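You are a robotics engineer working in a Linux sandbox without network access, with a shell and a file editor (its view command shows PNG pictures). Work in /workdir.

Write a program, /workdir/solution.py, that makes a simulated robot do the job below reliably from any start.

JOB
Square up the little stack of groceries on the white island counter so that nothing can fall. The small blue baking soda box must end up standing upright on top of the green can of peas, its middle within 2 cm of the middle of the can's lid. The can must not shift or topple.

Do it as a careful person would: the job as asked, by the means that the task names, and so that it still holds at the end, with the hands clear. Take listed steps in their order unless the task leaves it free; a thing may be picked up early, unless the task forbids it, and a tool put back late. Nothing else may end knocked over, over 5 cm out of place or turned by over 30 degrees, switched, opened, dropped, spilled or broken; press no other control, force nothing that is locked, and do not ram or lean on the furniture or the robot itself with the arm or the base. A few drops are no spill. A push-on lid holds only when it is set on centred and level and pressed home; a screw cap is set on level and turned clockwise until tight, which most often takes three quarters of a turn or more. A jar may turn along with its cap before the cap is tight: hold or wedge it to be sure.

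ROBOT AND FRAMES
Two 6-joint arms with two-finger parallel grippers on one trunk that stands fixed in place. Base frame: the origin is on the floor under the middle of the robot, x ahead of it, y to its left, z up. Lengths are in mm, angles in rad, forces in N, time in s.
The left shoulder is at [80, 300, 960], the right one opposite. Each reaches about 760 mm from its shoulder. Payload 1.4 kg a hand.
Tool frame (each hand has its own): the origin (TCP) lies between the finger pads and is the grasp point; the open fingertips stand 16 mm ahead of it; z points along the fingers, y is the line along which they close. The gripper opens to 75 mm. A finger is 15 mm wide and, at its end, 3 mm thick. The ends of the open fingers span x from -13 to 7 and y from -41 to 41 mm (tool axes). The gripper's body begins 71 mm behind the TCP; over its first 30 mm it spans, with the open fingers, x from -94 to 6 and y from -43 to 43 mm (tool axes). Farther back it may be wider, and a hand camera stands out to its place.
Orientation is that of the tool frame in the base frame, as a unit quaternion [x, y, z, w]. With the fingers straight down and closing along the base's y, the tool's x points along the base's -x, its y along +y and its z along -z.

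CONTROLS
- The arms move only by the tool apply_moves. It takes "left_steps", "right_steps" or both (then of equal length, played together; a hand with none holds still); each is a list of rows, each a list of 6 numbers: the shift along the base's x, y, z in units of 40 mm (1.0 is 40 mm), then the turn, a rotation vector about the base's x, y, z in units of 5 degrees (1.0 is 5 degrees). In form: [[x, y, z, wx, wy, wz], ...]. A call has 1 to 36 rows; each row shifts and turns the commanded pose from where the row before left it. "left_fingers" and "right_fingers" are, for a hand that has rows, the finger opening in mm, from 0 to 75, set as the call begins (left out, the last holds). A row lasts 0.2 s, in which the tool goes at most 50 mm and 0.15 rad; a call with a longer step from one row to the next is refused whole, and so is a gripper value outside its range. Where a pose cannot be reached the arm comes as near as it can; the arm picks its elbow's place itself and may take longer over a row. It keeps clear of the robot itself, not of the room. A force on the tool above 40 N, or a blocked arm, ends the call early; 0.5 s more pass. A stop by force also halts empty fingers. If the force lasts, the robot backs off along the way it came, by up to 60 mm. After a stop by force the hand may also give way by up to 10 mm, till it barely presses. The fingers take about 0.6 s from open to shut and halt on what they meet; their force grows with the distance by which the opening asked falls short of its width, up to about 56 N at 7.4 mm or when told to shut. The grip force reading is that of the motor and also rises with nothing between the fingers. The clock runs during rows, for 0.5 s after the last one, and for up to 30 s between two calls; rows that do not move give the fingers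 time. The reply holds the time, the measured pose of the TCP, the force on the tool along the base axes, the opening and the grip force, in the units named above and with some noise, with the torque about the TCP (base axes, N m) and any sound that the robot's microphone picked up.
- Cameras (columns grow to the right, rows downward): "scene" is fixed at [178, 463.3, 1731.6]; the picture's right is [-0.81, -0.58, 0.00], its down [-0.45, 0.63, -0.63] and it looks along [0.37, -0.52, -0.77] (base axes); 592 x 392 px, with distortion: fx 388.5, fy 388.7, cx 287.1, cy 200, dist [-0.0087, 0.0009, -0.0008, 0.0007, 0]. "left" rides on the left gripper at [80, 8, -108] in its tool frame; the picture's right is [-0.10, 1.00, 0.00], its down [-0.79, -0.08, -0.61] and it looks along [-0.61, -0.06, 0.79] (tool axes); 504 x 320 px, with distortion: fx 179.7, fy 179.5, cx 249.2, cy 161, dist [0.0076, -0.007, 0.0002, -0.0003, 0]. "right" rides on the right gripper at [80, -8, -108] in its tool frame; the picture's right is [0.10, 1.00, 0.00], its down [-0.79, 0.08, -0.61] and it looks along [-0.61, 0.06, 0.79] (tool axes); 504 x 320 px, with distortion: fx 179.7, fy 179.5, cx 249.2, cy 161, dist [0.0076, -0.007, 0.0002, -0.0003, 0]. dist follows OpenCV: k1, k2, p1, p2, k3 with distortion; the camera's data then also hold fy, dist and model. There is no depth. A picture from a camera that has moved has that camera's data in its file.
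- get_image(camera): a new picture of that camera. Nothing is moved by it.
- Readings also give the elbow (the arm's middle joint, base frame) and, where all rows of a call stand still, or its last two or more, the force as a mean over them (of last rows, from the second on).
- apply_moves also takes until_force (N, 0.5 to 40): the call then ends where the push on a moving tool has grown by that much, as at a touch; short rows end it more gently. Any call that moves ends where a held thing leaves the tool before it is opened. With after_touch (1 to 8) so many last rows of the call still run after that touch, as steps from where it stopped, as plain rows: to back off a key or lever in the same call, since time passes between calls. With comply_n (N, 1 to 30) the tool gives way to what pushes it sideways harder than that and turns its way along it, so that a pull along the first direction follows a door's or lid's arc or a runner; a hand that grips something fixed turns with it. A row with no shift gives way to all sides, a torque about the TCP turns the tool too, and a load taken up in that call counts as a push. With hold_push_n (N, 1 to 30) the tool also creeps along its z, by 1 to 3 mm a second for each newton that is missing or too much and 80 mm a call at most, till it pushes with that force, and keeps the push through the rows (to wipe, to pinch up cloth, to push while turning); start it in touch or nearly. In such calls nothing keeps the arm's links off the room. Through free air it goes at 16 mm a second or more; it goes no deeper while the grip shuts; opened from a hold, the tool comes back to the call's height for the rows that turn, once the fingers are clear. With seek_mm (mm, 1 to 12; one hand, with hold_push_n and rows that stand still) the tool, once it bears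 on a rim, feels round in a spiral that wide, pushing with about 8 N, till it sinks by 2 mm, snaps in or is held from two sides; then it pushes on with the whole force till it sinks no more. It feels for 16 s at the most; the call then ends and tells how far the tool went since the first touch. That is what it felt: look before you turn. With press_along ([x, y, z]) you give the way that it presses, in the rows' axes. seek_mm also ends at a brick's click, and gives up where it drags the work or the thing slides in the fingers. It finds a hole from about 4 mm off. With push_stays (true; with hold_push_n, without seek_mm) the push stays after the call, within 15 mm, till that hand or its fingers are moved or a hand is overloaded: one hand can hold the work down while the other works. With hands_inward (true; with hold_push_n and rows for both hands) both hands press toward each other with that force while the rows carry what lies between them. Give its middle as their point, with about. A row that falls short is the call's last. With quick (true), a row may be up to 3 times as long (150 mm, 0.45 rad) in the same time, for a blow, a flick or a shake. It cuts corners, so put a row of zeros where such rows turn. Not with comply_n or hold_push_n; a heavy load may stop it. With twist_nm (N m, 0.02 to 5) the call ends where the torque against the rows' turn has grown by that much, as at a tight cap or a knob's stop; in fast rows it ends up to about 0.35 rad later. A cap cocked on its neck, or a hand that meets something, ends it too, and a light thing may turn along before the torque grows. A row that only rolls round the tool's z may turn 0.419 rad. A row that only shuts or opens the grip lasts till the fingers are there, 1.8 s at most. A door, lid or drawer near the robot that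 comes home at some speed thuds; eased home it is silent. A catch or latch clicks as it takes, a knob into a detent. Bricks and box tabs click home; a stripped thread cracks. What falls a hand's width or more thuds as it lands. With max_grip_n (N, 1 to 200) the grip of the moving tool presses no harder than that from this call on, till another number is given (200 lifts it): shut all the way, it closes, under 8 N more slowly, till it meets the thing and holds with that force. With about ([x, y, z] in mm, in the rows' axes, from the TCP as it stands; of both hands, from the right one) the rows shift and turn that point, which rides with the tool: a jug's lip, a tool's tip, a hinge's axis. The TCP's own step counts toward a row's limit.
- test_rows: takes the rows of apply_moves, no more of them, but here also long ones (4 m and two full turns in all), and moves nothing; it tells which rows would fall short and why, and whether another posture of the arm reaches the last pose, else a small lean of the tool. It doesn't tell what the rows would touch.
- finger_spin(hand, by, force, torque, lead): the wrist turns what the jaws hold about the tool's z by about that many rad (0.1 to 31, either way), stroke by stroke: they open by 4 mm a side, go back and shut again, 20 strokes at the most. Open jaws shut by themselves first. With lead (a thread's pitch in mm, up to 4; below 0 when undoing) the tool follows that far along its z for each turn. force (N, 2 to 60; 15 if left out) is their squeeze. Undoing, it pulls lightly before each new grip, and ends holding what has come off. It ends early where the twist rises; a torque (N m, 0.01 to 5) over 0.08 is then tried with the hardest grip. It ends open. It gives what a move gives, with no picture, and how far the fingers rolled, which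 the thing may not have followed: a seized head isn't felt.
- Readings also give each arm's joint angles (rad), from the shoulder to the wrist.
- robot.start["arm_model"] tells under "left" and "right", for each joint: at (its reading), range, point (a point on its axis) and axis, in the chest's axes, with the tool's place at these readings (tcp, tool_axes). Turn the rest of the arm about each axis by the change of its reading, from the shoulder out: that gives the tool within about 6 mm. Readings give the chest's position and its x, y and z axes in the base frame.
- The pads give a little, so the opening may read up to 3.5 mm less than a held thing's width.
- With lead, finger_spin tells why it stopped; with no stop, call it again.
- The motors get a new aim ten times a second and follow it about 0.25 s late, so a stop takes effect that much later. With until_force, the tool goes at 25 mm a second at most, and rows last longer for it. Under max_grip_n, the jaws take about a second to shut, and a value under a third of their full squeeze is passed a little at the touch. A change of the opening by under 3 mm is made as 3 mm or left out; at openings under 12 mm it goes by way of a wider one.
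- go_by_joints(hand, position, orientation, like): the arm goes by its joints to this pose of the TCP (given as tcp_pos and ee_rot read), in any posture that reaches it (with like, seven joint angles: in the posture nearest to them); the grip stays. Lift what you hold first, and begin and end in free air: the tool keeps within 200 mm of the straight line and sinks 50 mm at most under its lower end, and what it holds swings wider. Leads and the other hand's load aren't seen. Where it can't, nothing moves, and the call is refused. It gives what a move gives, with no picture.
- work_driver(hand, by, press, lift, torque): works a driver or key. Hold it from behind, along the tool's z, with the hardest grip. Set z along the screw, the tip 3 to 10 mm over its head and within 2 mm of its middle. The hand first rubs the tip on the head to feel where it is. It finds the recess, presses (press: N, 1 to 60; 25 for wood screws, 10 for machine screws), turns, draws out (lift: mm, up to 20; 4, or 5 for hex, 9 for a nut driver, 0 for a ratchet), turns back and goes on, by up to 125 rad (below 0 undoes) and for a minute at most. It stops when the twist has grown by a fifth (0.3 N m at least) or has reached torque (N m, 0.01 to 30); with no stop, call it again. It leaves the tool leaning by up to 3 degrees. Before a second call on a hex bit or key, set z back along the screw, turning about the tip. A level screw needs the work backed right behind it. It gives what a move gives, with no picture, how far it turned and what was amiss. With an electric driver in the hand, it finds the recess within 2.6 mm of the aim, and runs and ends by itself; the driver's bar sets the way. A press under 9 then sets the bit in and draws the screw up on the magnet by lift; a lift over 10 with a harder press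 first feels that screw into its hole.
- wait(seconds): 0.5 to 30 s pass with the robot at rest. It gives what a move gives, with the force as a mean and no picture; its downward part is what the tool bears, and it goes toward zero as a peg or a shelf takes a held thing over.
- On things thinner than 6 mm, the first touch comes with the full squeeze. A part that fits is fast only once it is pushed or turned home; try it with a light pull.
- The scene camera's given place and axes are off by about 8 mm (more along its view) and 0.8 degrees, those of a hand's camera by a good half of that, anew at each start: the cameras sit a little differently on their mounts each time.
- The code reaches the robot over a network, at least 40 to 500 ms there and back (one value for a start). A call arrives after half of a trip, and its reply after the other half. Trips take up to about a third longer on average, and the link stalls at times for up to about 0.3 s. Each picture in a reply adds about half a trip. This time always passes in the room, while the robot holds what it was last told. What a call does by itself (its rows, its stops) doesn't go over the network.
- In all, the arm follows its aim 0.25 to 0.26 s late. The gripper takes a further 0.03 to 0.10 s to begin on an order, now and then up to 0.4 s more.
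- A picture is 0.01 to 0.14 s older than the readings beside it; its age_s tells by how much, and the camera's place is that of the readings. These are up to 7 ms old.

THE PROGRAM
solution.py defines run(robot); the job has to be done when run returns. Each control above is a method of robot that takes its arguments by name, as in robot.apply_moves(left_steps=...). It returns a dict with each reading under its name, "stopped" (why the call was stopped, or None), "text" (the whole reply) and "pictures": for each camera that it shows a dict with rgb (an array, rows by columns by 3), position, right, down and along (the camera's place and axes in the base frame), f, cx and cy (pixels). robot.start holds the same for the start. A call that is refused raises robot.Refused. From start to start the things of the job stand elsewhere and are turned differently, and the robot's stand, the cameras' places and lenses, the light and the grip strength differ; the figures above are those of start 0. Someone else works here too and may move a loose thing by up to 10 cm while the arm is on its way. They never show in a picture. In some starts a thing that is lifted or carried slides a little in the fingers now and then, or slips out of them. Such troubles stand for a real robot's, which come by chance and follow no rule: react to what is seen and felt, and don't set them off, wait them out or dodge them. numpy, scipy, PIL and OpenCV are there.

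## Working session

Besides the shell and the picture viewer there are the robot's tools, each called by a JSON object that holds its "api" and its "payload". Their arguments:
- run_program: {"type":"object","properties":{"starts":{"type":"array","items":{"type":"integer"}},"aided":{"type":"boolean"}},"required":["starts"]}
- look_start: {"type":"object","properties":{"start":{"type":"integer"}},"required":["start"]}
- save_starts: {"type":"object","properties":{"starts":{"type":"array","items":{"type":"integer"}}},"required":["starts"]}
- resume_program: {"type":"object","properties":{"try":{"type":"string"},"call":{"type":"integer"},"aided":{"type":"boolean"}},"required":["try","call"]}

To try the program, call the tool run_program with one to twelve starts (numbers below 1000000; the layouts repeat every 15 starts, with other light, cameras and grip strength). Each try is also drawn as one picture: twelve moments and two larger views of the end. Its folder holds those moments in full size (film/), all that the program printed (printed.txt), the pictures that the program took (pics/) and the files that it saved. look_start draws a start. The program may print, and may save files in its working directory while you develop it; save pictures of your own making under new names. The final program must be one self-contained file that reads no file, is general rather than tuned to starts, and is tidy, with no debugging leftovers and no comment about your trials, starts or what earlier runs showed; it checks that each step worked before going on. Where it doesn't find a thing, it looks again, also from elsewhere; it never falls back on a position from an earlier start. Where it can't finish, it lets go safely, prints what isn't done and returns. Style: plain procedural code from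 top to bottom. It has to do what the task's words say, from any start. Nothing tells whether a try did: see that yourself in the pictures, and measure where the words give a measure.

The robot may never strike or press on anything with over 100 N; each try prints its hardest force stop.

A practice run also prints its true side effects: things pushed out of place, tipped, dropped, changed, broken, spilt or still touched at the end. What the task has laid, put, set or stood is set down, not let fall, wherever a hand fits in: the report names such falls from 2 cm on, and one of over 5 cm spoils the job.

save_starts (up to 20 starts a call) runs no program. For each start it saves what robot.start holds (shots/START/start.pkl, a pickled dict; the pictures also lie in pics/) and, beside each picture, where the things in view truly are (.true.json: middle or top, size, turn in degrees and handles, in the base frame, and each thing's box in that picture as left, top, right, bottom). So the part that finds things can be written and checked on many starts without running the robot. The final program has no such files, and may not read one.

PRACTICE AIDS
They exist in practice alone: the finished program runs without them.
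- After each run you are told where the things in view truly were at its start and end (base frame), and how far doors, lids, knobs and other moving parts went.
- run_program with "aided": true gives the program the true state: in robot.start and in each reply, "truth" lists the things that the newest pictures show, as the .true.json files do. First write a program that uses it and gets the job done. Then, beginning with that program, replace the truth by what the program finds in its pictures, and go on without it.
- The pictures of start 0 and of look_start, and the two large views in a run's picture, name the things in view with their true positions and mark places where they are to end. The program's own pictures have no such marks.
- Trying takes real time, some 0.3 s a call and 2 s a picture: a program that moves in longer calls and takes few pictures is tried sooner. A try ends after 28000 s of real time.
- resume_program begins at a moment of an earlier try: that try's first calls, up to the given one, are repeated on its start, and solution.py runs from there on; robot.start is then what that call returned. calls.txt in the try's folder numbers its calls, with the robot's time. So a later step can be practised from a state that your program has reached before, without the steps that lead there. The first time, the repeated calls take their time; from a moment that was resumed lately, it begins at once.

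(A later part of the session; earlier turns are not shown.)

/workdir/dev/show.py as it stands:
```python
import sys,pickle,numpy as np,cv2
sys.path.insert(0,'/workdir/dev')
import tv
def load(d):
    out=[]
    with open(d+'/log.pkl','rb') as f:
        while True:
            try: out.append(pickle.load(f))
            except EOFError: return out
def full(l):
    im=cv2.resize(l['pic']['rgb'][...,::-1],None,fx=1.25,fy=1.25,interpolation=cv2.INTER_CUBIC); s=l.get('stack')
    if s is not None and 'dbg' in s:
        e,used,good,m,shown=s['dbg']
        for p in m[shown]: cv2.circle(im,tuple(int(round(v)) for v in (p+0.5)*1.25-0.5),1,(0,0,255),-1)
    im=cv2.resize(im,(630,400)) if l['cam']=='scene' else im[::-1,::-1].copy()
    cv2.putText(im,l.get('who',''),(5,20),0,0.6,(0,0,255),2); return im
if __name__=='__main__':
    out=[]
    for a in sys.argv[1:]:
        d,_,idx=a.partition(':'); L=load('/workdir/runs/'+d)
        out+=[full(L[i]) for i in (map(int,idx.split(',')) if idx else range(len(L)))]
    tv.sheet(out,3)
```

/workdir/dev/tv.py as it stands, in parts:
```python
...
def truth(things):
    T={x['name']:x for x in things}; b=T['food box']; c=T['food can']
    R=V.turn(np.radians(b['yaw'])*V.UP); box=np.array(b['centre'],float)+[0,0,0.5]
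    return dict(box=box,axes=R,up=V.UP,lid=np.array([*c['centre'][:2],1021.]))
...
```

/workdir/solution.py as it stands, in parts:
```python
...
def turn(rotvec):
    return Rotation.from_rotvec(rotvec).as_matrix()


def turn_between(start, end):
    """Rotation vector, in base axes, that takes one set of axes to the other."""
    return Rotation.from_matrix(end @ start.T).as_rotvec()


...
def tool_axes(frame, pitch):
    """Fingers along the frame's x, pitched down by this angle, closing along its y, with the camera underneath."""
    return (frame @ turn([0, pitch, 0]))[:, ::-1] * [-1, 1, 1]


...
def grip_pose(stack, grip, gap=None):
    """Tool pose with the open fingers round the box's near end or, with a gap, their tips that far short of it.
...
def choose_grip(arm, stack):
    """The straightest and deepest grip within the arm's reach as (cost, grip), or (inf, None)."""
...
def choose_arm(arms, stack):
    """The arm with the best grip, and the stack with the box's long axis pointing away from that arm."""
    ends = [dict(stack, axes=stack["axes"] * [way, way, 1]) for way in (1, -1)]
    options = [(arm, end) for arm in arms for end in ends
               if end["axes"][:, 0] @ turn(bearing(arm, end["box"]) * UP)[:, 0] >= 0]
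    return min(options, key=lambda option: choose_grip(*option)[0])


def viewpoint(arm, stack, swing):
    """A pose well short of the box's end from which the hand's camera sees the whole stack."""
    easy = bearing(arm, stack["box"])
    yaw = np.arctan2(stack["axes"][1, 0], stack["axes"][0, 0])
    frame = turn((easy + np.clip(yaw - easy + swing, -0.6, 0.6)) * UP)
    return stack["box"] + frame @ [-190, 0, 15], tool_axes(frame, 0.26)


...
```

{"api": "run_program", "payload": {"starts": [0,2,5,3,9,1,4,6,11,7], "aided": true}}

```text
start 0: the program ran to its end; ended at 39 s after 27 calls; force stops 0; side effects: none; picture: runs/014_start0/film.png
truly, at the start (base frame, mm): food box middle [700.0, -5.0, 1078.0], turned -32.0 degrees; food can middle [707.0, 16.0, 965.0], turned -122.0 degrees; odds drawer middle [708.0, -446.0, 765.0], slid to 0.0 (shut 0.0, open 316.0); cookie mold drawer middle [708.0, 531.0, 765.0], slid to 0.0 (shut 0.0, open 316.0); napkin drawer middle [707.0, 40.0, 765.0], slid to 0.0 (shut 0.0, open 316.0)
truly, at the end (base frame, mm): food box middle [709.0, 15.0, 1078.0], turned -33.0 degrees; food can middle [707.0, 16.0, 965.0], turned -122.0 degrees; odds drawer middle [708.0, -446.0, 765.0], slid to 0.0 (shut 0.0, open 316.0); cookie mold drawer middle [708.0, 531.0, 765.0], slid to 0.0 (shut 0.0, open 316.0)
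truly, parts that move: odds drawer slides from 0 (shut) to 316 (open) mm: 0 at the start, 0 to 0 on the way, 0 at the end; cookie mold drawer slides from 0 (shut) to 316 (open) mm: 0 at the start, 0 to 0 on the way, 0 at the end; napkin drawer slides from 0 (shut) to 316 (open) mm: 0 at the start, 0 to 0 on the way, 0 at the end; nutcracker lever turns from 0 (shut) to 55 (open) degrees: -0 at the start, -0 to -0 on the way, -0 at the end; waffle iron lid turns from 0 (shut) to 102 (open) degrees: -0 at the start, -0 to -0 on the way, -0 at the end; waffle iron switch turns from 0 (shut) to 44 (open) degrees: -0 at the start, -0 to -0 on the way, -0 at the end
fault {'kind': 'shift', 'what': (0, 95, 0), 'n': 0}
Done: the box stands on the can, 5 mm from the middle of its lid.

start 2: the program ran to its end; ended at 42 s after 27 calls; force stops 0; side effects: none; picture: runs/014_start2/film.png
truly, at the start (base frame, mm): food box middle [646.0, 3.0, 1078.0], turned 114.0 degrees; food can middle [629.0, -10.0, 965.0], turned 24.0 degrees; odds drawer middle [708.0, -396.0, 765.0], slid to 0.0 (shut 0.0, open 316.0); napkin drawer middle [707.0, 90.0, 765.0], slid to 0.0 (shut 0.0, open 316.0); cookie mold drawer middle [708.0, 581.0, 765.0], slid to 0.0 (shut 0.0, open 316.0)
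truly, at the end (base frame, mm): food box middle [629.0, -9.0, 1078.0], turned 115.0 degrees; food can middle [629.0, -10.0, 965.0], turned 24.0 degrees; odds drawer middle [708.0, -396.0, 765.0], slid to 0.0 (shut 0.0, open 316.0); napkin drawer middle [707.0, 90.0, 765.0], slid to 0.0 (shut 0.0, open 316.0)
truly, parts that move: odds drawer slides from 0 (shut) to 316 (open) mm: 0 at the start, 0 to 0 on the way, 0 at the end; napkin drawer slides from 0 (shut) to 316 (open) mm: 0 at the start, 0 to 0 on the way, 0 at the end; cookie mold drawer slides from 0 (shut) to 316 (open) mm: 0 at the start, 0 to 0 on the way, 0 at the end; nutcracker lever turns from 0 (shut) to 55 (open) degrees: -0 at the start, -0 to -0 on the way, -0 at the end; waffle iron switch turns from 0 (shut) to 44 (open) degrees: -0 at the start, -0 to -0 on the way, -0 at the end; waffle iron lid turns from 0 (shut) to 102 (open) degrees: -0 at the start, -0 to -0 on the way, -0 at the end
fault {'kind': 'shift', 'what': (95, 0, 0), 'n': 0}
Done: the box stands on the can, 1 mm from the middle of its lid.

start 5: the program ran to its end; ended at 48 s after 29 calls; force stops 0; side effects: none; picture: runs/014_start5/film.png
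truly, at the start (base frame, mm): food box middle [642.0, -59.0, 1078.0], turned 12.0 degrees; food can middle [633.0, -39.0, 965.0], turned -79.0 degrees; odds drawer middle [708.0, -396.0, 765.0], slid to 0.0 (shut 0.0, open 316.0); napkin drawer middle [707.0, 90.0, 765.0], slid to 0.0 (shut 0.0, open 316.0); cookie mold drawer middle [708.0, 581.0, 765.0], slid to 0.0 (shut 0.0, open 316.0)
truly, at the end (base frame, mm): food box middle [633.0, -39.0, 1078.0], turned 11.0 degrees; food can middle [633.0, -39.0, 965.0], turned -79.0 degrees; odds drawer middle [708.0, -396.0, 765.0], slid to 0.0 (shut 0.0, open 316.0); napkin drawer middle [707.0, 90.0, 765.0], slid to 0.0 (shut 0.0, open 316.0)
truly, parts that move: odds drawer slides from 0 (shut) to 316 (open) mm: 0 at the start, 0 to 0 on the way, 0 at the end; napkin drawer slides from 0 (shut) to 316 (open) mm: 0 at the start, 0 to 0 on the way, 0 at the end; cookie mold drawer slides from 0 (shut) to 316 (open) mm: 0 at the start, 0 to 0 on the way, 0 at the end; waffle iron switch turns from 0 (shut) to 44 (open) degrees: -0 at the start, -0 to -0 on the way, -0 at the end; waffle iron lid turns from 0 (shut) to 102 (open) degrees: -0 at the start, -0 to -0 on the way, -0 at the end
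fault {'kind': 'shift', 'what': (-70, -70, 0), 'n': 0}
Done: the box stands on the can, 4 mm from the middle of its lid.

start 3: the program ran to its end; ended at 10 s after 9 calls; force stops 0; side effects: none; picture: runs/014_start3/film.png
truly, at the start (base frame, mm): food box middle [677.0, 32.0, 1078.0], turned 30.0 degrees; food can middle [662.0, 48.0, 965.0], turned -60.0 degrees; odds drawer middle [708.0, -396.0, 765.0], slid to 0.0 (shut 0.0, open 316.0); napkin drawer middle [707.0, 90.0, 765.0], slid to 0.0 (shut 0.0, open 316.0); cookie mold drawer middle [708.0, 581.0, 765.0], slid to 0.0 (shut 0.0, open 316.0)
truly, at the end (base frame, mm): food box middle [677.0, 32.0, 1078.0], turned 30.0 degrees; food can middle [662.0, 48.0, 965.0], turned -60.0 degrees; odds drawer middle [708.0, -396.0, 765.0], slid to 0.0 (shut 0.0, open 316.0)
truly, parts that move: odds drawer slides from 0 (shut) to 316 (open) mm: 0 at the start, 0 to 0 on the way, 0 at the end; napkin drawer slides from 0 (shut) to 316 (open) mm: 0 at the start, 0 to 0 on the way, 0 at the end; cookie mold drawer slides from 0 (shut) to 316 (open) mm: 0 at the start, 0 to 0 on the way, 0 at the end
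fault {'kind': 'blind', 'what': 0, 'n': 0}
Setback: the hand did not get to its place.
Setback: the hand did not get to its place.
Setback: the hand did not get to its place.
Setback: the hand did not get to its place.
Setback: the hand did not get to its place.
The hand could not be drawn back: the hand did not get to its place.
Not done: the box was not seen to stand centred on the can.

start 9: the program ran to its end; ended at 11 s after 9 calls; force stops 0; side effects: none; picture: runs/014_start9/film.png
truly, at the start (base frame, mm): food box middle [690.0, -56.0, 1078.0], turned 147.0 degrees; food can middle [683.0, -77.0, 965.0], turned 57.0 degrees; odds drawer middle [708.0, -446.0, 765.0], slid to 0.0 (shut 0.0, open 316.0); cookie mold drawer middle [708.0, 531.0, 765.0], slid to 0.0 (shut 0.0, open 316.0); napkin drawer middle [707.0, 40.0, 765.0], slid to 0.0 (shut 0.0, open 316.0)
truly, at the end (base frame, mm): food box middle [690.0, -56.0, 1078.0], turned 147.0 degrees; food can middle [683.0, -77.0, 965.0], turned 57.0 degrees; odds drawer middle [708.0, -446.0, 765.0], slid to 0.0 (shut 0.0, open 316.0)
truly, parts that move: odds drawer slides from 0 (shut) to 316 (open) mm: 0 at the start, 0 to 0 on the way, 0 at the end; cookie mold drawer slides from 0 (shut) to 316 (open) mm: 0 at the start, 0 to 0 on the way, 0 at the end; napkin drawer slides from 0 (shut) to 316 (open) mm: 0 at the start, 0 to 0 on the way, 0 at the end
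fault {'kind': 'blind', 'what': 0, 'n': 0}
Setback: the hand did not get to its place.
Setback: the hand did not get to its place.
Setback: the hand did not get to its place.
Setback: the hand did not get to its place.
Setback: the hand did not get to its place.
The hand could not be drawn back: the hand did not get to its place.
Not done: the box was not seen to stand centred on the can.

start 1: the program ran to its end; ended at 8 s after 9 calls; force stops 0; side effects: none; picture: runs/014_start1/film.png
truly, at the start (base frame, mm): food box middle [662.0, -120.0, 1078.0], turned 111.0 degrees; food can middle [644.0, -132.0, 965.0], turned 21.0 degrees; odds drawer middle [708.0, -446.0, 765.0], slid to 0.0 (shut 0.0, open 316.0); cookie mold drawer middle [708.0, 531.0, 765.0], slid to 0.0 (shut 0.0, open 316.0); napkin drawer middle [707.0, 40.0, 765.0], slid to 0.0 (shut 0.0, open 316.0)
truly, at the end (base frame, mm): food box middle [662.0, -120.0, 1078.0], turned 111.0 degrees; food can middle [644.0, -132.0, 965.0], turned 21.0 degrees; odds drawer middle [708.0, -446.0, 765.0], slid to 0.0 (shut 0.0, open 316.0)
truly, parts that move: odds drawer slides from 0 (shut) to 316 (open) mm: 0 at the start, 0 to 0 on the way, 0 at the end; cookie mold drawer slides from 0 (shut) to 316 (open) mm: 0 at the start, 0 to 0 on the way, 0 at the end; napkin drawer slides from 0 (shut) to 316 (open) mm: 0 at the start, 0 to 0 on the way, 0 at the end
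fault {'kind': 'blind', 'what': 0, 'n': 0}
Setback: the hand did not get to its place.
Setback: the hand did not get to its place.
Setback: the hand did not get to its place.
Setback: the hand did not get to its place.
Setback: the hand did not get to its place.
The hand could not be drawn back: the hand did not get to its place.
Not done: the box was not seen to stand centred on the can.

start 4: the program ran to its end; ended at 42 s after 31 calls; force stops 0; side effects: none; picture: runs/014_start4/film.png
truly, at the start (base frame, mm): food box middle [657.0, 17.0, 1078.0], turned -28.0 degrees; food can middle [663.0, 38.0, 965.0], turned -119.0 degrees; cookie mold drawer middle [708.0, 481.0, 765.0], slid to 0.0 (shut 0.0, open 316.0); odds drawer middle [708.0, -496.0, 765.0], slid to 0.0 (shut 0.0, open 316.0); napkin drawer middle [707.0, -10.0, 765.0], slid to 0.0 (shut 0.0, open 316.0)
truly, at the end (base frame, mm): food box middle [662.0, 29.0, 1078.0], turned -30.0 degrees; food can middle [663.0, 38.0, 965.0], turned -118.0 degrees; odds drawer middle [708.0, -496.0, 765.0], slid to 0.0 (shut 0.0, open 316.0); napkin drawer middle [707.0, -10.0, 765.0], slid to 0.0 (shut 0.0, open 316.0)
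truly, parts that move: cookie mold drawer slides from 0 (shut) to 316 (open) mm: 0 at the start, 0 to 0 on the way, 0 at the end; odds drawer slides from 0 (shut) to 316 (open) mm: 0 at the start, 0 to 0 on the way, 0 at the end; napkin drawer slides from 0 (shut) to 316 (open) mm: 0 at the start, 0 to 0 on the way, 0 at the end; waffle iron switch turns from 0 (shut) to 44 (open) degrees: -0 at the start, -0 to -0 on the way, -0 at the end; nutcracker lever turns from 0 (shut) to 55 (open) degrees: -0 at the start, -0 to -0 on the way, -0 at the end; waffle iron lid turns from 0 (shut) to 102 (open) degrees: -0 at the start, -0 to -0 on the way, -0 at the end
fault {'kind': 'look', 'what': ('centre_box', 2), 'n': 0}
Setback: injected.
Setback: the hand did not get to its place.
Setback: the hand did not get to its place.
Setback: the hand did not get to its place.
Setback: the hand did not get to its place.
The hand could not be drawn back: the hand did not get to its place.
Not done: the box was not seen to stand centred on the can.

start 6: the program ran to its end; ended at 69 s after 40 calls; force stops 0; side effects: none; picture: runs/014_start6/film.png
truly, at the start (base frame, mm): food box middle [713.0, 29.0, 1078.0], turned 44.0 degrees; food can middle [695.0, 41.0, 965.0], turned -46.0 degrees; odds drawer middle [708.0, -396.0, 765.0], slid to 0.0 (shut 0.0, open 316.0); napkin drawer middle [707.0, 90.0, 765.0], slid to 0.0 (shut 0.0, open 316.0); cookie mold drawer middle [708.0, 581.0, 765.0], slid to 0.0 (shut 0.0, open 316.0)
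truly, at the end (base frame, mm): food box middle [695.0, 39.0, 1078.0], turned 43.0 degrees; food can middle [695.0, 41.0, 965.0], turned -46.0 degrees; odds drawer middle [708.0, -396.0, 765.0], slid to 0.0 (shut 0.0, open 316.0); napkin drawer middle [707.0, 90.0, 765.0], slid to 0.0 (shut 0.0, open 316.0); cookie mold drawer middle [708.0, 581.0, 765.0], slid to 0.0 (shut 0.0, open 316.0)
truly, parts that move: odds drawer slides from 0 (shut) to 316 (open) mm: 0 at the start, 0 to 0 on the way, 0 at the end; napkin drawer slides from 0 (shut) to 316 (open) mm: 0 at the start, 0 to 0 on the way, 0 at the end; cookie mold drawer slides from 0 (shut) to 316 (open) mm: 0 at the start, 0 to 0 on the way, 0 at the end; waffle iron lid turns from 0 (shut) to 102 (open) degrees: -0 at the start, -0 to -0 on the way, -0 at the end; nutcracker lever turns from 0 (shut) to 55 (open) degrees: -0 at the start, -0 to -0 on the way, -0 at the end
fault {'kind': 'look', 'what': ('reach_round_box', 1), 'n': 0}
Setback: injected.
Done: the box stands on the can, 2 mm from the middle of its lid.

start 11: the program ran to its end; ended at 83 s after 51 calls; force stops 0; side effects: none; picture: runs/014_start11/film.png
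truly, at the start (base frame, mm): food box middle [734.0, 1.0, 1078.0], turned 103.0 degrees; food can middle [714.0, -9.0, 965.0], turned 13.0 degrees; odds drawer middle [758.0, -396.0, 765.0], slid to 0.0 (shut 0.0, open 316.0); napkin drawer middle [757.0, 90.0, 765.0], slid to 0.0 (shut 0.0, open 316.0)
truly, at the end (base frame, mm): food box middle [714.0, -5.0, 1078.0], turned 132.0 degrees; food can middle [714.0, -9.0, 965.0], turned 13.0 degrees; odds drawer middle [758.0, -396.0, 765.0], slid to 0.0 (shut 0.0, open 316.0)
truly, parts that move: odds drawer slides from 0 (shut) to 316 (open) mm: 0 at the start, 0 to 0 on the way, 0 at the end; napkin drawer slides from 0 (shut) to 316 (open) mm: 0 at the start, 0 to 0 on the way, 0 at the end; nutcracker lever turns from 0 (shut) to 55 (open) degrees: -0 at the start, -0 to -0 on the way, -0 at the end; waffle iron switch turns from 0 (shut) to 44 (open) degrees: -0 at the start, -0 to -0 on the way, -0 at the end; waffle iron lid turns from 0 (shut) to 102 (open) degrees: -0 at the start, -0 to -0 on the way, -0 at the end
fault {'kind': 'look', 'what': ('centre_box', 1), 'n': 0}
Setback: injected.
Done: the box stands on the can, 3 mm from the middle of its lid.

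start 7: the program ran to its end; ended at 68 s after 45 calls; force stops 0; side effects: none; picture: runs/014_start7/film.png
truly, at the start (base frame, mm): food box middle [700.0, 82.0, 1078.0], turned 31.0 degrees; food can middle [685.0, 98.0, 965.0], turned -59.0 degrees; odds drawer middle [708.0, -446.0, 765.0], slid to 0.0 (shut 0.0, open 316.0); cookie mold drawer middle [708.0, 531.0, 765.0], slid to 0.0 (shut 0.0, open 316.0); napkin drawer middle [707.0, 40.0, 765.0], slid to 0.0 (shut 0.0, open 316.0)
truly, at the end (base frame, mm): food box middle [685.0, 98.0, 1078.0], turned 30.0 degrees; food can middle [685.0, 98.0, 965.0], turned -59.0 degrees; odds drawer middle [708.0, -446.0, 765.0], slid to 0.0 (shut 0.0, open 316.0); cookie mold drawer middle [708.0, 531.0, 765.0], slid to 0.0 (shut 0.0, open 316.0)
truly, parts that move: odds drawer slides from 0 (shut) to 316 (open) mm: 0 at the start, 0 to 0 on the way, 0 at the end; cookie mold drawer slides from 0 (shut) to 316 (open) mm: 0 at the start, 0 to 0 on the way, 0 at the end; napkin drawer slides from 0 (shut) to 316 (open) mm: 0 at the start, 0 to 0 on the way, 0 at the end; waffle iron switch turns from 0 (shut) to 44 (open) degrees: -0 at the start, -0 to -0 on the way, -0 at the end; waffle iron lid turns from 0 (shut) to 102 (open) degrees: -0 at the start, -0 to -0 on the way, -0 at the end; nutcracker lever turns from 0 (shut) to 55 (open) degrees: -0 at the start, -0 to -0 on the way, -0 at the end
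fault {'kind': 'look', 'what': ('close_on_box', 1), 'n': 0}
Setback: injected.
Done: the box stands on the can, 3 mm from the middle of its lid.
```

```bash
cd /workdir; cat runs/014_start3/notes.txt | cut -c1-700; echo ------; tail -22 runs/014_start4/notes.txt | cut -c1-700; echo -----; tail -5 runs/014_start1/notes.txt | cut -c1-300
```

```text
scene None
scene None
find_sta/go_out 2.8 [398.9 298.  970.3] lag [-0.2  0.1 -5.2] [-0.  -0.8  0. ] S442 Fz -2.1 w 75.0 0.1   [ 677   32 1078] 30 t0 [662  48 965] -60 t0
find_sta/go_out 4.7 [ 418.4  279.9 1075.3] lag [ -62.5  -33.4 -141.2] [  8.7 -20.8  22.8] S554 Fz -1.7 w 75.0 0.1   [ 677   32 1078] 30 t0 [662  48 965] -60 t0
   TEXT t: 4.7
left_tcp_pos: [418.4, 279.9, 1075.3]
left_ee_rot: [0.134, 0.98, -0.045, 0.14]
left_force: [0.7, -0.5, -1.7]
left_wrist_torque: [0.04, -0.14, 0.06]
left_width: 75.0
left_grip_force: 0.1
left_joint angles: [0.03, 0.342, 0.0, 1.019, 1.51, 1.452, -0.229]
left_elbow: [168.0, 296.9, 1209.2]
left hand out of reach, approached as far as the arm can: row 5 (row 5: joint 4 at its end (1 is at the shoulder); short by 14.0 mm and 0.035 rad)
right_tcp_pos: [398.1, -300.6, 884.5]
right_ee_rot: [-0.001,
SETBACK the hand did not get to its place
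run/withdraw 5.9 [ 418.5  277.4 1083.2] lag [ -64.3  -30.4 -131.8] [  8.  -19.1  21.1] S554 Fz -6.1 w 75.0 0.1   [ 677   32 1078] 30 t0 [662  48 965] -60 t0
   TEXT t: 5.9
left_tcp_pos: [418.5, 277.4, 1083.2]
left_ee_rot: [0.149, 0.975, -0.051, 0.154]
left_force: [-5.4, 0.2, -6.1]
left_wrist_torque: [0.01, -0.2, 0.01]
left_width: 75.0
left_grip_force: 0.1
left_joint angles: [0.03, 0.33, 0.0, 1.007, 1.51, 1.435, -0.253]
left_elbow: [164.9, 297.0, 1210.0]
left hand out of reach, approached as far as the arm can: row 1 (row 1: joint 4 at its end (1 is at the shoulder); short by 12.0 mm and 0.035 rad)
right_tcp_pos: [398.1, -300.6, 884.5]
right_ee_rot: [-0.001,
SETBACK the hand did not get to its place
run/withdraw 7.0 [ 418.3  276.8 1089.6] lag [ -65.6  -28.7 -124.2] [  7.8 -17.9  19.9] S554 Fz -0.2 w 75.0 0.2   [ 677   32 1078] 30 t0 [662  48 965] -60 t0
   TEXT t: 7.0
left_tcp_pos: [418.3, 276.8, 1089.6]
left_ee_rot: [0.158, 0.972, -0.053, 0.165]
left_force: [3.1, -0.7, -0.2]
left_wrist_torque: [0.05, -0.16, 0.06]
left_width: 75.0
left_grip_force: 0.2
left_joint angles: [0.03, 0.318, 0.0, 0.997, 1.51, 1.426, -0.269]
left_elbow: [162.1, 297.1, 1210.9]
left hand out of reach, approached as far as the arm can: row 1 (row 1: joint 4 at its end (1 is at the shoulder); short by 18.0 mm and 0.052 rad)
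right_tcp_pos: [398.1, -300.6, 884.5]
right_ee_rot: [-0.00
SETBACK the hand did not get to its place
run/withdraw 8.0 [ 417.1  275.4 1093.9] lag [ -67.1  -26.1 -119. ] [  7.5 -17.1  18.9] S554 Fz -2.5 w 75.0 0.0   [ 677   32 1078] 30 t0 [662  48 965] -60 t0
   TEXT t: 8.0
left_tcp_pos: [417.1, 275.4, 1093.9]
left_ee_rot: [0.167, 0.969, -0.055, 0.172]
left_force: [-1.1, -0.2, -2.5]
left_wrist_torque: [-0.02, -0.12, 0.04]
left_width: 75.0
left_grip_force: 0.0
left_joint angles: [0.031, 0.307, 0.0, 0.995, 1.511, 1.415, -0.284]
left_elbow: [160.0, 297.0, 1212.0]
left hand out of reach, approached as far as the arm can: row 1 (row 1: joint 4 at its end (1 is at the shoulder); short by 19.0 mm and 0.052 rad)
right_tcp_pos: [398.1, -300.7, 884.5]
right_ee_rot: [-
SETBACK the hand did not get to its place
run/withdraw 9.0 [ 418.4  273.7 1098.5] lag [ -65.9  -24.5 -114.2] [  7.4 -16.2  18.3] S554 Fz -4.1 w 75.0 0.0   [ 677   32 1078] 30 t0 [662  48 965] -60 t0
   TEXT t: 9.0
left_tcp_pos: [418.4, 273.7, 1098.5]
left_ee_rot: [0.171, 0.967, -0.057, 0.18]
left_force: [-0.5, 0.7, -4.1]
left_wrist_torque: [0.02, -0.12, 0.03]
left_width: 75.0
left_grip_force: 0.0
left_joint angles: [0.033, 0.304, 0.0, 0.981, 1.511, 1.41, -0.29]
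left_elbow: [159.0, 297.0, 1212.0]
left hand out of reach, approached as far as the arm can: row 1 (row 1: joint 4 at its end (1 is at the shoulder); short by 19.0 mm and 0.052 rad)
right_tcp_pos: [398.1, -300.6, 884.5]
right_ee_rot: [-0.001
SETBACK the hand did not get to its place
run/withdraw 10.0 [ 417.5  273.  1102.3] lag [ -67.1  -22.9 -109.4] [  7.  -15.4  17.3] S554 Fz -1.4 w 75.0 0.1   [ 677   32 1078] 30 t0 [662  48 965] -60 t0
   TEXT t: 10.0
left_tcp_pos: [417.5, 273.0, 1102.3]
left_ee_rot: [0.18, 0.964, -0.06, 0.187]
left_force: [1.2, 0.5, -1.4]
left_wrist_torque: [0.02, -0.14, 0.06]
left_width: 75.0
left_grip_force: 0.1
left_joint angles: [0.031, 0.295, 0.0, 0.977, 1.511, 1.398, -0.305]
left_elbow: [157.1, 296.9, 1213.1]
left hand out of reach, approached as far as the arm can: row 1 (row 1: joint 4 at its end (1 is at the shoulder); short by 18.0 mm and 0.052 rad)
right_tcp_pos: [398.1, -300.6, 884.5]
right_ee_rot: [-0.00
------
left_wrist_torque: [0.02, 0.05, 0.04]
left_width: 74.8
left_grip_force: 0.0
left_joint angles: [0.033, 0.311, 0.0, 0.983, 1.532, 1.412, -0.286]
left_elbow: [161.1, 297.0, 1211.0]
left hand out of reach, approached as far as the arm can: row 1 (row 1: joint 4 at its end (1 is at the shoulder); short by 19.0 mm and 0.052 rad)
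right_tcp_pos: [397.1, -297.4, 884.5]
right_ee_rot: [-0.00
SETBACK the hand did not get to its place
run/withdraw 42.1 [ 413.5  272.4 1103.3] lag [ -68.7  -21.3 -108. ] [  6.7 -16.   17.5] S554 Fz -2.1 w 74.8 0.0   [ 662   29 1078] -30 t0 [663  38 965] -118 t0
   TEXT t: 42.1
left_tcp_pos: [413.5, 272.4, 1103.3]
left_ee_rot: [0.18, 0.965, -0.061, 0.181]
left_force: [-0.2, 0.6, -2.1]
left_wrist_torque: [0.0, -0.02, 0.07]
left_width: 74.8
left_grip_force: 0.0
left_joint angles: [0.033, 0.297, 0.0, 0.967, 1.532, 1.396, -0.305]
left_elbow: [157.1, 297.2, 1211.9]
left hand out of reach, approached as far as the arm can: row 1 (row 1: joint 4 at its end (1 is at the shoulder); short by 14.0 mm and 0.035 rad)
right_tcp_pos: [397.1, -297.4, 884.5]
right_ee_rot: [-0.0
-----
left_joint angles: [0.037, 0.284, 0.0, 0.969, 1.525, 1.391, -0.316]
left_elbow: [154.1, 296.8, 1212.9]
left hand out of reach, approached as far as the arm can: row 1 (row 1: joint 4 at its end (1 is at the shoulder); short by 13.0 mm and 0.035 rad)
right_tcp_pos: [398.8, -299.7, 885.6]
right_ee_rot: [-0.00
```

```bash
cd /workdir; cat runs/014_start4/calls.txt | tail -14 | cut -c1-330; cat runs/014_start3/calls.txt | cut -c1-300
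```

```text
18 26.1 s apply_moves
19 27.1 s apply_moves
20 28.2 s apply_moves
21 31.2 s apply_moves
22 32.8 s apply_moves
23 36.0 s apply_moves
24 36.1 s get_image
25 36.3 s get_image
26 37.5 s apply_moves
27 39.0 s apply_moves
28 39.8 s apply_moves
29 40.6 s apply_moves
30 41.3 s apply_moves
31 42.1 s apply_moves
1 0.4 s get_image
2 0.9 s get_image
3 2.8 s apply_moves
4 4.7 s apply_moves
5 5.9 s apply_moves
6 7.0 s apply_moves
7 8.0 s apply_moves
8 9.0 s apply_moves
9 10.0 s apply_moves
```

```bash
cd /workdir; grep -v "^left_\|^right_\|TEXT\|^left hand" runs/014_start4/notes.txt | cut -c1-220 | sed -n 14,32p; python - <<'E'
import sys; sys.path.insert(0,'/workdir/dev')
import show, cv2, numpy as np
out=[]
for d in ('014_start4','014_start6','014_start7','014_start11'):
    L=[l for l in show.load('/workdir/runs/'+d) if l['cam']=='scene']
    out+= [show.full(L[0]), show.full(L[-1])]
im=np.vstack([np.hstack(out[i:i+2]) for i in range(0,8,2)])
cv2.imwrite('/workdir/dev/m.png',im)
E
```

```text
  look lid [ 667.5   40.6 1027.7] box in tool [-14.9  -1.4   3.1] rot [0.2 0.7 0.1] up [-1.9 -3.2] off [-6.7 21.5] gap 0.1 tilt [-0. -0.] 0.86 0.95
square_u/close_on 16.6 [ 659.5   18.2 1069.2] lag [ 5.7 -1.2  2.3] [-0.1  0.4  0.1] S429 Fz -0.9 w 59.9 0.1   [ 657   17 1078] -28 t0 [663  38 965] -119 t0
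close_on/set_fing 19.0 [ 659.7   18.4 1069.3] lag [ 5.8 -1.5  2.2] [-0.1  0.4  0.1] S429 Fz 0.7 w 50.0 35.2   [ 657   17 1078] -28 t0 [663  38 965] -118 t0
  look lid [ 667.7   41.1 1028. ] box in tool [-14.9  -0.1   2.4] rot [ 0.7  0.4 -0.1] up [-2.2 -2.9] off [-6.7 21.3] gap 0.0 tilt [ 0. -0.] 0.69 0.93
square_u/centre_b 21.5 [ 660.5   19.5 1070.9] lag [-43.1   1.6   2.9] [-0.3 -6.9  0.5] S433 Fz -3.0 w 50.0 34.8   [ 658   17 1079] -28 t0 [663  38 965] -118 t0
  look lid [ 668.7   42.3 1029.8] box in tool [-15.6  -0.7   2.5] rot [1.3 0.2 0.1] up [-2.1 -2.9] off [-6.7 21.9] gap 0.6 tilt [0.4 0.3] 0.71 0.95
square_u/centre_b 23.8 [ 665.7   32.9 1071.1] lag [-43.8   9.4  -1.5] [-1.  -6.7  0.6] S430 Fz -1.8 w 50.0 35.0   [ 662   29 1079] -29 t0 [663  38 965] -118 t0
SETBACK injected
withdraw/let_go 26.1 [ 665.    32.1 1069.3] lag [-1.7  1.2  0.2] [-0.4 -0.2 -0. ] S428 Fz -0.4 w 50.0 34.6   [ 662   29 1079] -30 t0 [663  38 965] -118 t0
let_go/set_fing 27.1 [ 665.    32.  1069.3] lag [-1.7  1.2  0.2] [-0.1 -0.3 -0. ] S428 Fz -0.7 w 54.8 0.1   [ 662   29 1078] -30 t0 [663  38 965] -118 t0
let_go/set_fing 28.2 [ 665.2   32.3 1069.4] lag [-1.6  0.9  0.2] [-0.3 -0.2 -0. ] S428 Fz -0.4 w 74.8 0.1   [ 662   29 1078] -30 t0 [663  38 965] -118 t0
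withdraw/let_go 31.2 [ 576.2   82.  1071.1] lag [-5.9  1.4 -2.9] [-0.  -0.9  0.1] S336 Fz 0.5 w 74.8 0.1   [ 662   29 1078] -30 t0 [663  38 965] -118 t0
run/withdraw 32.8 [ 503.7  104.2 1076.6] lag [-8.5 -1.8 -4.4] [-0.  -0.9 -0.1] S335 Fz -2.6 w 74.8 0.2   [ 662   29 1078] -30 t0 [663  38 965] -118 t0
run/withdraw 36.0 [395.3 296.2 976.5] lag [-1.8  1.2  1. ] [-0.2  0.2 -0.2] S442 Fz 0.5 w 74.8 0.1   [ 662   29 1078] -30 t0 [663  38 965] -118 t0
  WEAK None
scene None
  WEAK None
scene None
find_sta/go_out 37.5 [395.3 296.  976.4] lag [-1.8  1.4  0.9] [-0.3  0.2 -0.3] S442 Fz -1.9 w 74.8 0.0   [ 662   29 1078] -30 t0 [663  38 965] -118 t0
```

View /workdir/dev/m.png

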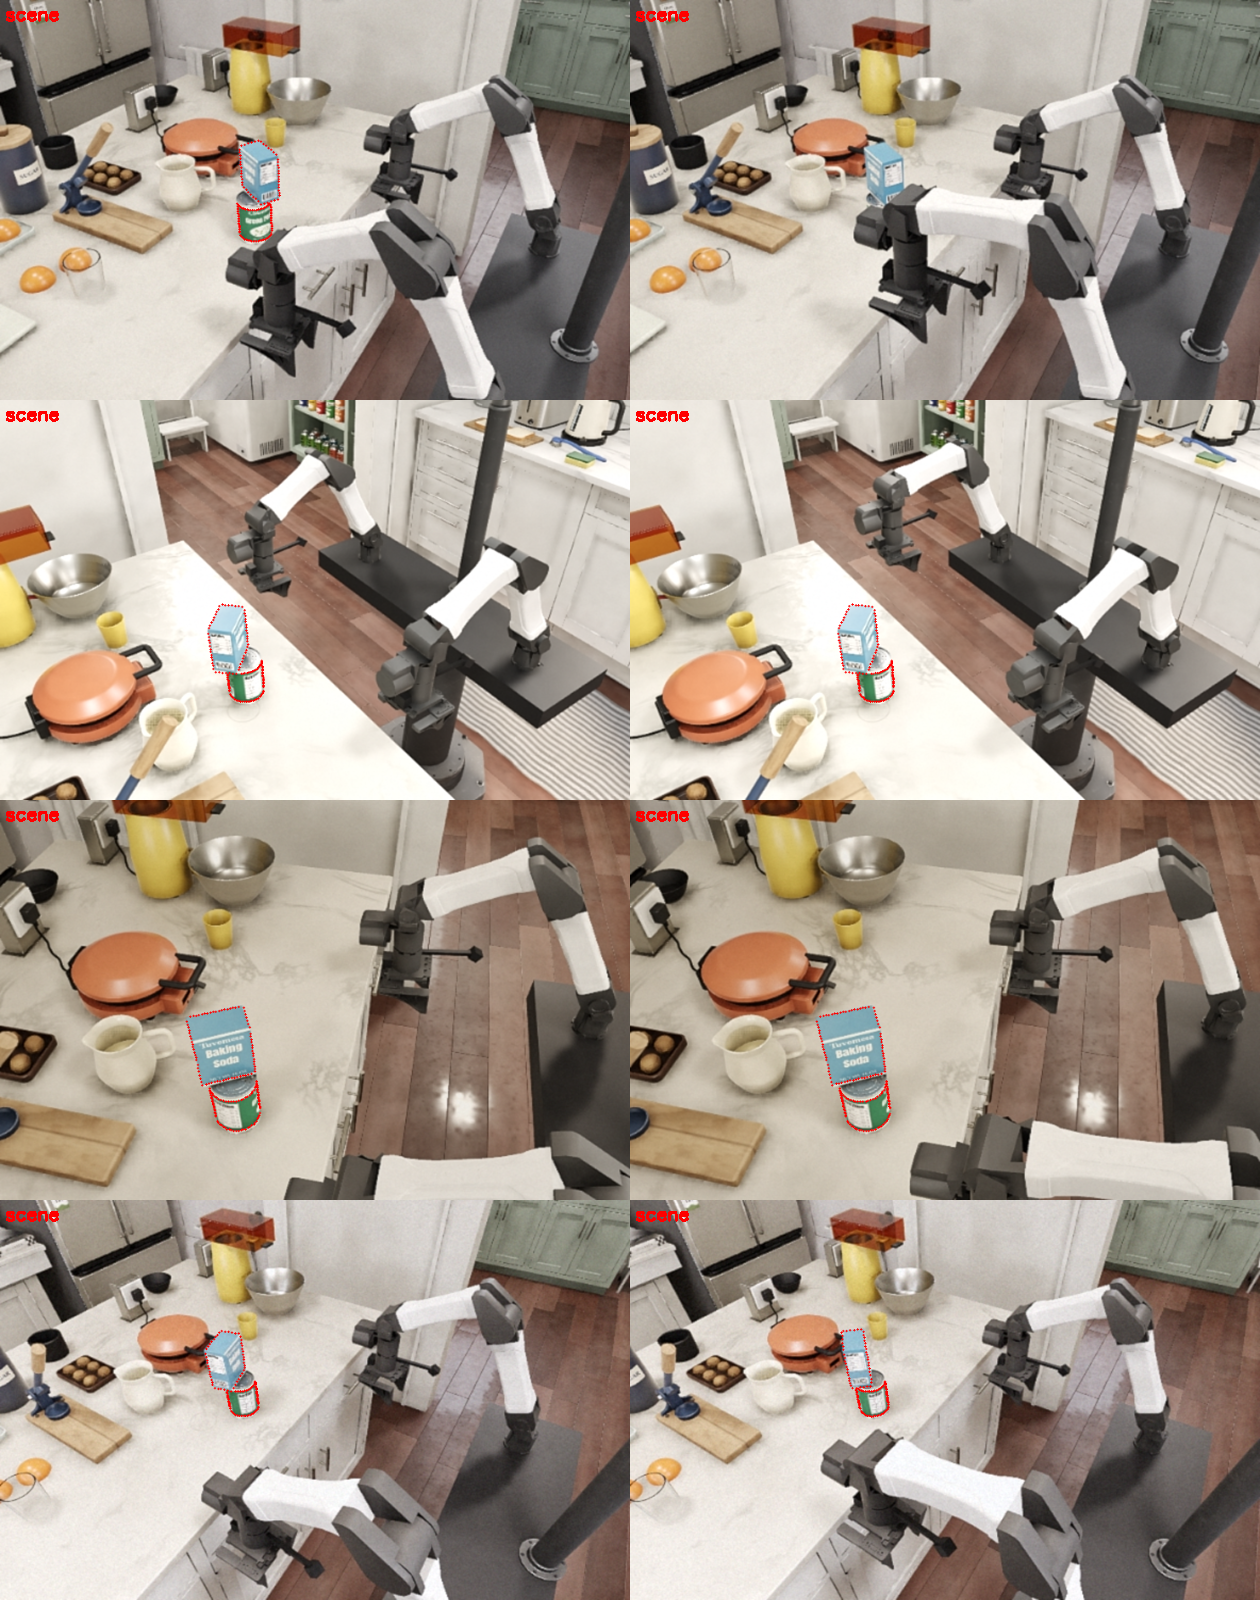

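```bash
cd /workdir; cat > dev/ik.py <<'E'
import sys,pickle,numpy as np,json
sys.path.insert(0,'/workdir'); sys.path.insert(0,'/workdir/dev')
import solution as S
from scipy.optimize import least_squares
st=pickle.load(open('/workdir/shots/0/start.pkl','rb'))
def fk(hand,q):
    m=st['arm_model'][hand]; R=np.eye(3); o=np.array(st['chest position'],float)
    for p,a,at,x in zip(m['point'],m['axis'],m['at'],q):
        p=o+R@np.array(p); a=R@np.array(a); T=S.turn(a*(x-at)); R,o=T@R,p+T@(o-p)
    return o+R@np.array(m['tcp']), R@np.array(m['tool_axes']).T
def path(hand,way,n=12):
    m=st['arm_model'][hand]; q=np.array(m['at'],float); Q=[]; err=0
    free=[0,1,3,4,5,6]
    for a,b in zip(way,way[1:]):
        for f in np.linspace(0,1,n):
            P=a[0]+f*(b[0]-a[0]); A=S.turn(f*S.turn_between(a[1],b[1]))@a[1]
            def r(x):
                qq=q.copy(); qq[free]=x; p,R=fk(hand,qq); return np.append(p-P,200*S.turn_between(A,R))
            s=least_squares(r,q[free]); q[free]=s.x; Q.append(q.copy()); err=max(err,np.abs(s.fun).max())
    Q=np.array(Q); rg=np.array(m['range'])
    return np.minimum(Q.min(0)-rg[:,0],rg[:,1]-Q.max(0))[free].round(2), round(err,1)
if __name__=='__main__':
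    print(st['arm_model']['left']['range'], fk('left',st['arm_model']['left']['at']))
    for side,hand in ((1,'left'),(-1,'right')):
        home=(np.array([397.5,300*side,885.]),np.diag([-1.,1,-1])); up=(home[0]+[0,0,90],home[1])
        for z,pitch in ((1200,0.6),(1180,0.6),(1220,0.6)):
            ax=lambda p:S.tool_axes(S.turn(-0.6*side*S.UP),p)
            mid=(np.array([440,200*side,1060.]),ax(0.5)); top=(np.array([440,200*side,z]),ax(pitch))
            print(hand,z,pitch,'via',path(hand,[home,up,mid,top]),'direct',path(hand,[home,up,top]))
    import tv
    arms=[dict(hand='left',side=1),dict(hand='right',side=-1)]
    for k in range(15):
        t=tv.truth(json.load(open(f'shots/{k}/pics/000_scene.true.json'))['things'])
        arm,s=S.choose_arm(arms,t); c,g=S.choose_grip(arm,s)
        home=(np.array([397.5,300*arm['side'],885.]),np.diag([-1.,1,-1])); up=(home[0]+[0,0,90],home[1])
        print(k,*[path(arm['hand'],[home,up,S.viewpoint(arm,s,sw),S.grip_pose(s,(g[0],g[1],0),60)],8)[0][1:5] for sw in (0,0.3,-0.3,0.5)])
E
python dev/ik.py
```

```text
[[-2.58309, 3.01942], [-1.53589, 2.05949], [0.0, 0.0], [0.03491, 3.05433], [-1.53589, 1.53589], [0.03491, 3.10669], [-2.05949, 2.05949]] (array([397.6, 299.7, 885. ]), array([[-1.,  0.,  0.],
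       [ 0.,  1.,  0.],
       [-0.,  0., -1.]]))
left 1200 0.6 via (array([2.6, 1.3, 1. , 0.1, 1.1, 1.8]), np.float64(0.0)) direct (array([2.6, 1.6, 1.1, 0.1, 1.1, 1.8]), np.float64(0.0))
left 1180 0.6 via (array([2.6, 1.3, 1. , 0.1, 1.1, 1.8]), np.float64(0.0)) direct (array([2.6, 1.5, 1.2, 0.1, 1.1, 1.8]), np.float64(0.0))
left 1220 0.6 via (array([2.6, 1.3, 0.9, 0.1, 1.1, 1.8]), np.float64(0.0)) direct (array([2.6, 1.6, 0.9, 0.1, 1.1, 1.8]), np.float64(0.0))
right 1200 0.6 via (array([2.6, 1.3, 1. , 0.1, 1.1, 1.8]), np.float64(0.0)) direct (array([2.6, 1.6, 1.1, 0.1, 1.1, 1.8]), np.float64(0.0))
right 1180 0.6 via (array([2.6, 1.3, 1. , 0.1, 1.1, 1.8]), np.float64(0.0)) direct (array([2.6, 1.5, 1.2, 0.1, 1.1, 1.8]), np.float64(0.0))
right 1220 0.6 via (array([2.6, 1.3, 0.9, 0.1, 1.1, 1.8]), np.float64(0.0)) direct (array([2.6, 1.6, 0.9, 0.1, 1.1, 1.8]), np.float64(0.0))
0 [1.6 1.2 0.1 1.3] [1.6 1.2 0.1 1.2] [1.6 1.2 0.1 0.8] [1.6 1.2 0.1 0.9]
1 [1.3 1.  0.1 0.6] [1.3 1.2 0.1 0.6] [1.3 1.  0.1 0.6] [1.3 1.2 0.1 0.6]
2 [1.5 1.3 0.1 0.5] [1.5 1.3 0.1 0.5] [1.5 1.3 0.1 0.5] [1.5 1.1 0.1 0.5]
3 [1.6 1.2 0.1 1.5] [1.6 1.2 0.1 0.9] [1.6 1.2 0.1 1.1] [1.6 1.2 0.1 0.7]
4 [1.4 1.  0.1 1.4] [1.5 1.  0.1 1.1] [1.6 1.  0.1 0.9] [1.6 1.  0.1 0.7]
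5 [1.3 1.3 0.1 0.4] [1.3 1.3 0.1 0.4] [1.3 1.3 0.1 0.4] [1.3 1.3 0.1 0.4]
6 [1.5 1.3 0.1 1. ] [1.4 1.  0.1 0.6] [1.5 1.3 0.1 1.1] [1.4 1.  0.1 0.6]
7 [1.6 1.3 0.1 1.5] [1.6 1.3 0.1 1. ] [1.6 1.3 0.1 1. ] [1.5 1.1 0.1 0.7]
8 [1.5 1.3 0.1 1.1] [1.5 1.3 0.1 1.1] [1.5 1.1 0.1 0.6] [1.5 1.3 0.1 1.1]
9 [1.6 1.3 0.1 1.4] [1.6 1.3 0.1 1.1] [1.6 1.3 0.1 0.9] [1.6 1.3 0.1 0.8]
10 [1.4 1.1 0.1 0.6] [1.4 1.3 0.1 0.6] [1.4 1.1 0.1 0.6] [1.4 1.3 0.1 0.6]
11 [1.2 0.9 0.1 0.6] [1.2 0.9 0.1 0.6] [1.2 0.9 0.1 0.6] [1.2 1.1 0.1 0.6]
12 [1.5 1.  0.1 1. ] [1.4 1.  0.1 1.1] [1.6 1.  0.1 0.6] [1.5 1.  0.1 1.1]
13 [1.3 1.2 0.1 0.4] [1.3 1.2 0.1 0.4] [1.3 1.2 0.1 0.4] [1.3 1.2 0.1 0.4]
14 [1.6 1.3 0.1 0.9] [1.6 1.2 0.1 0.6] [1.6 1.2 0.1 0.9] [1.6 1.2 0.1 0.6]
```

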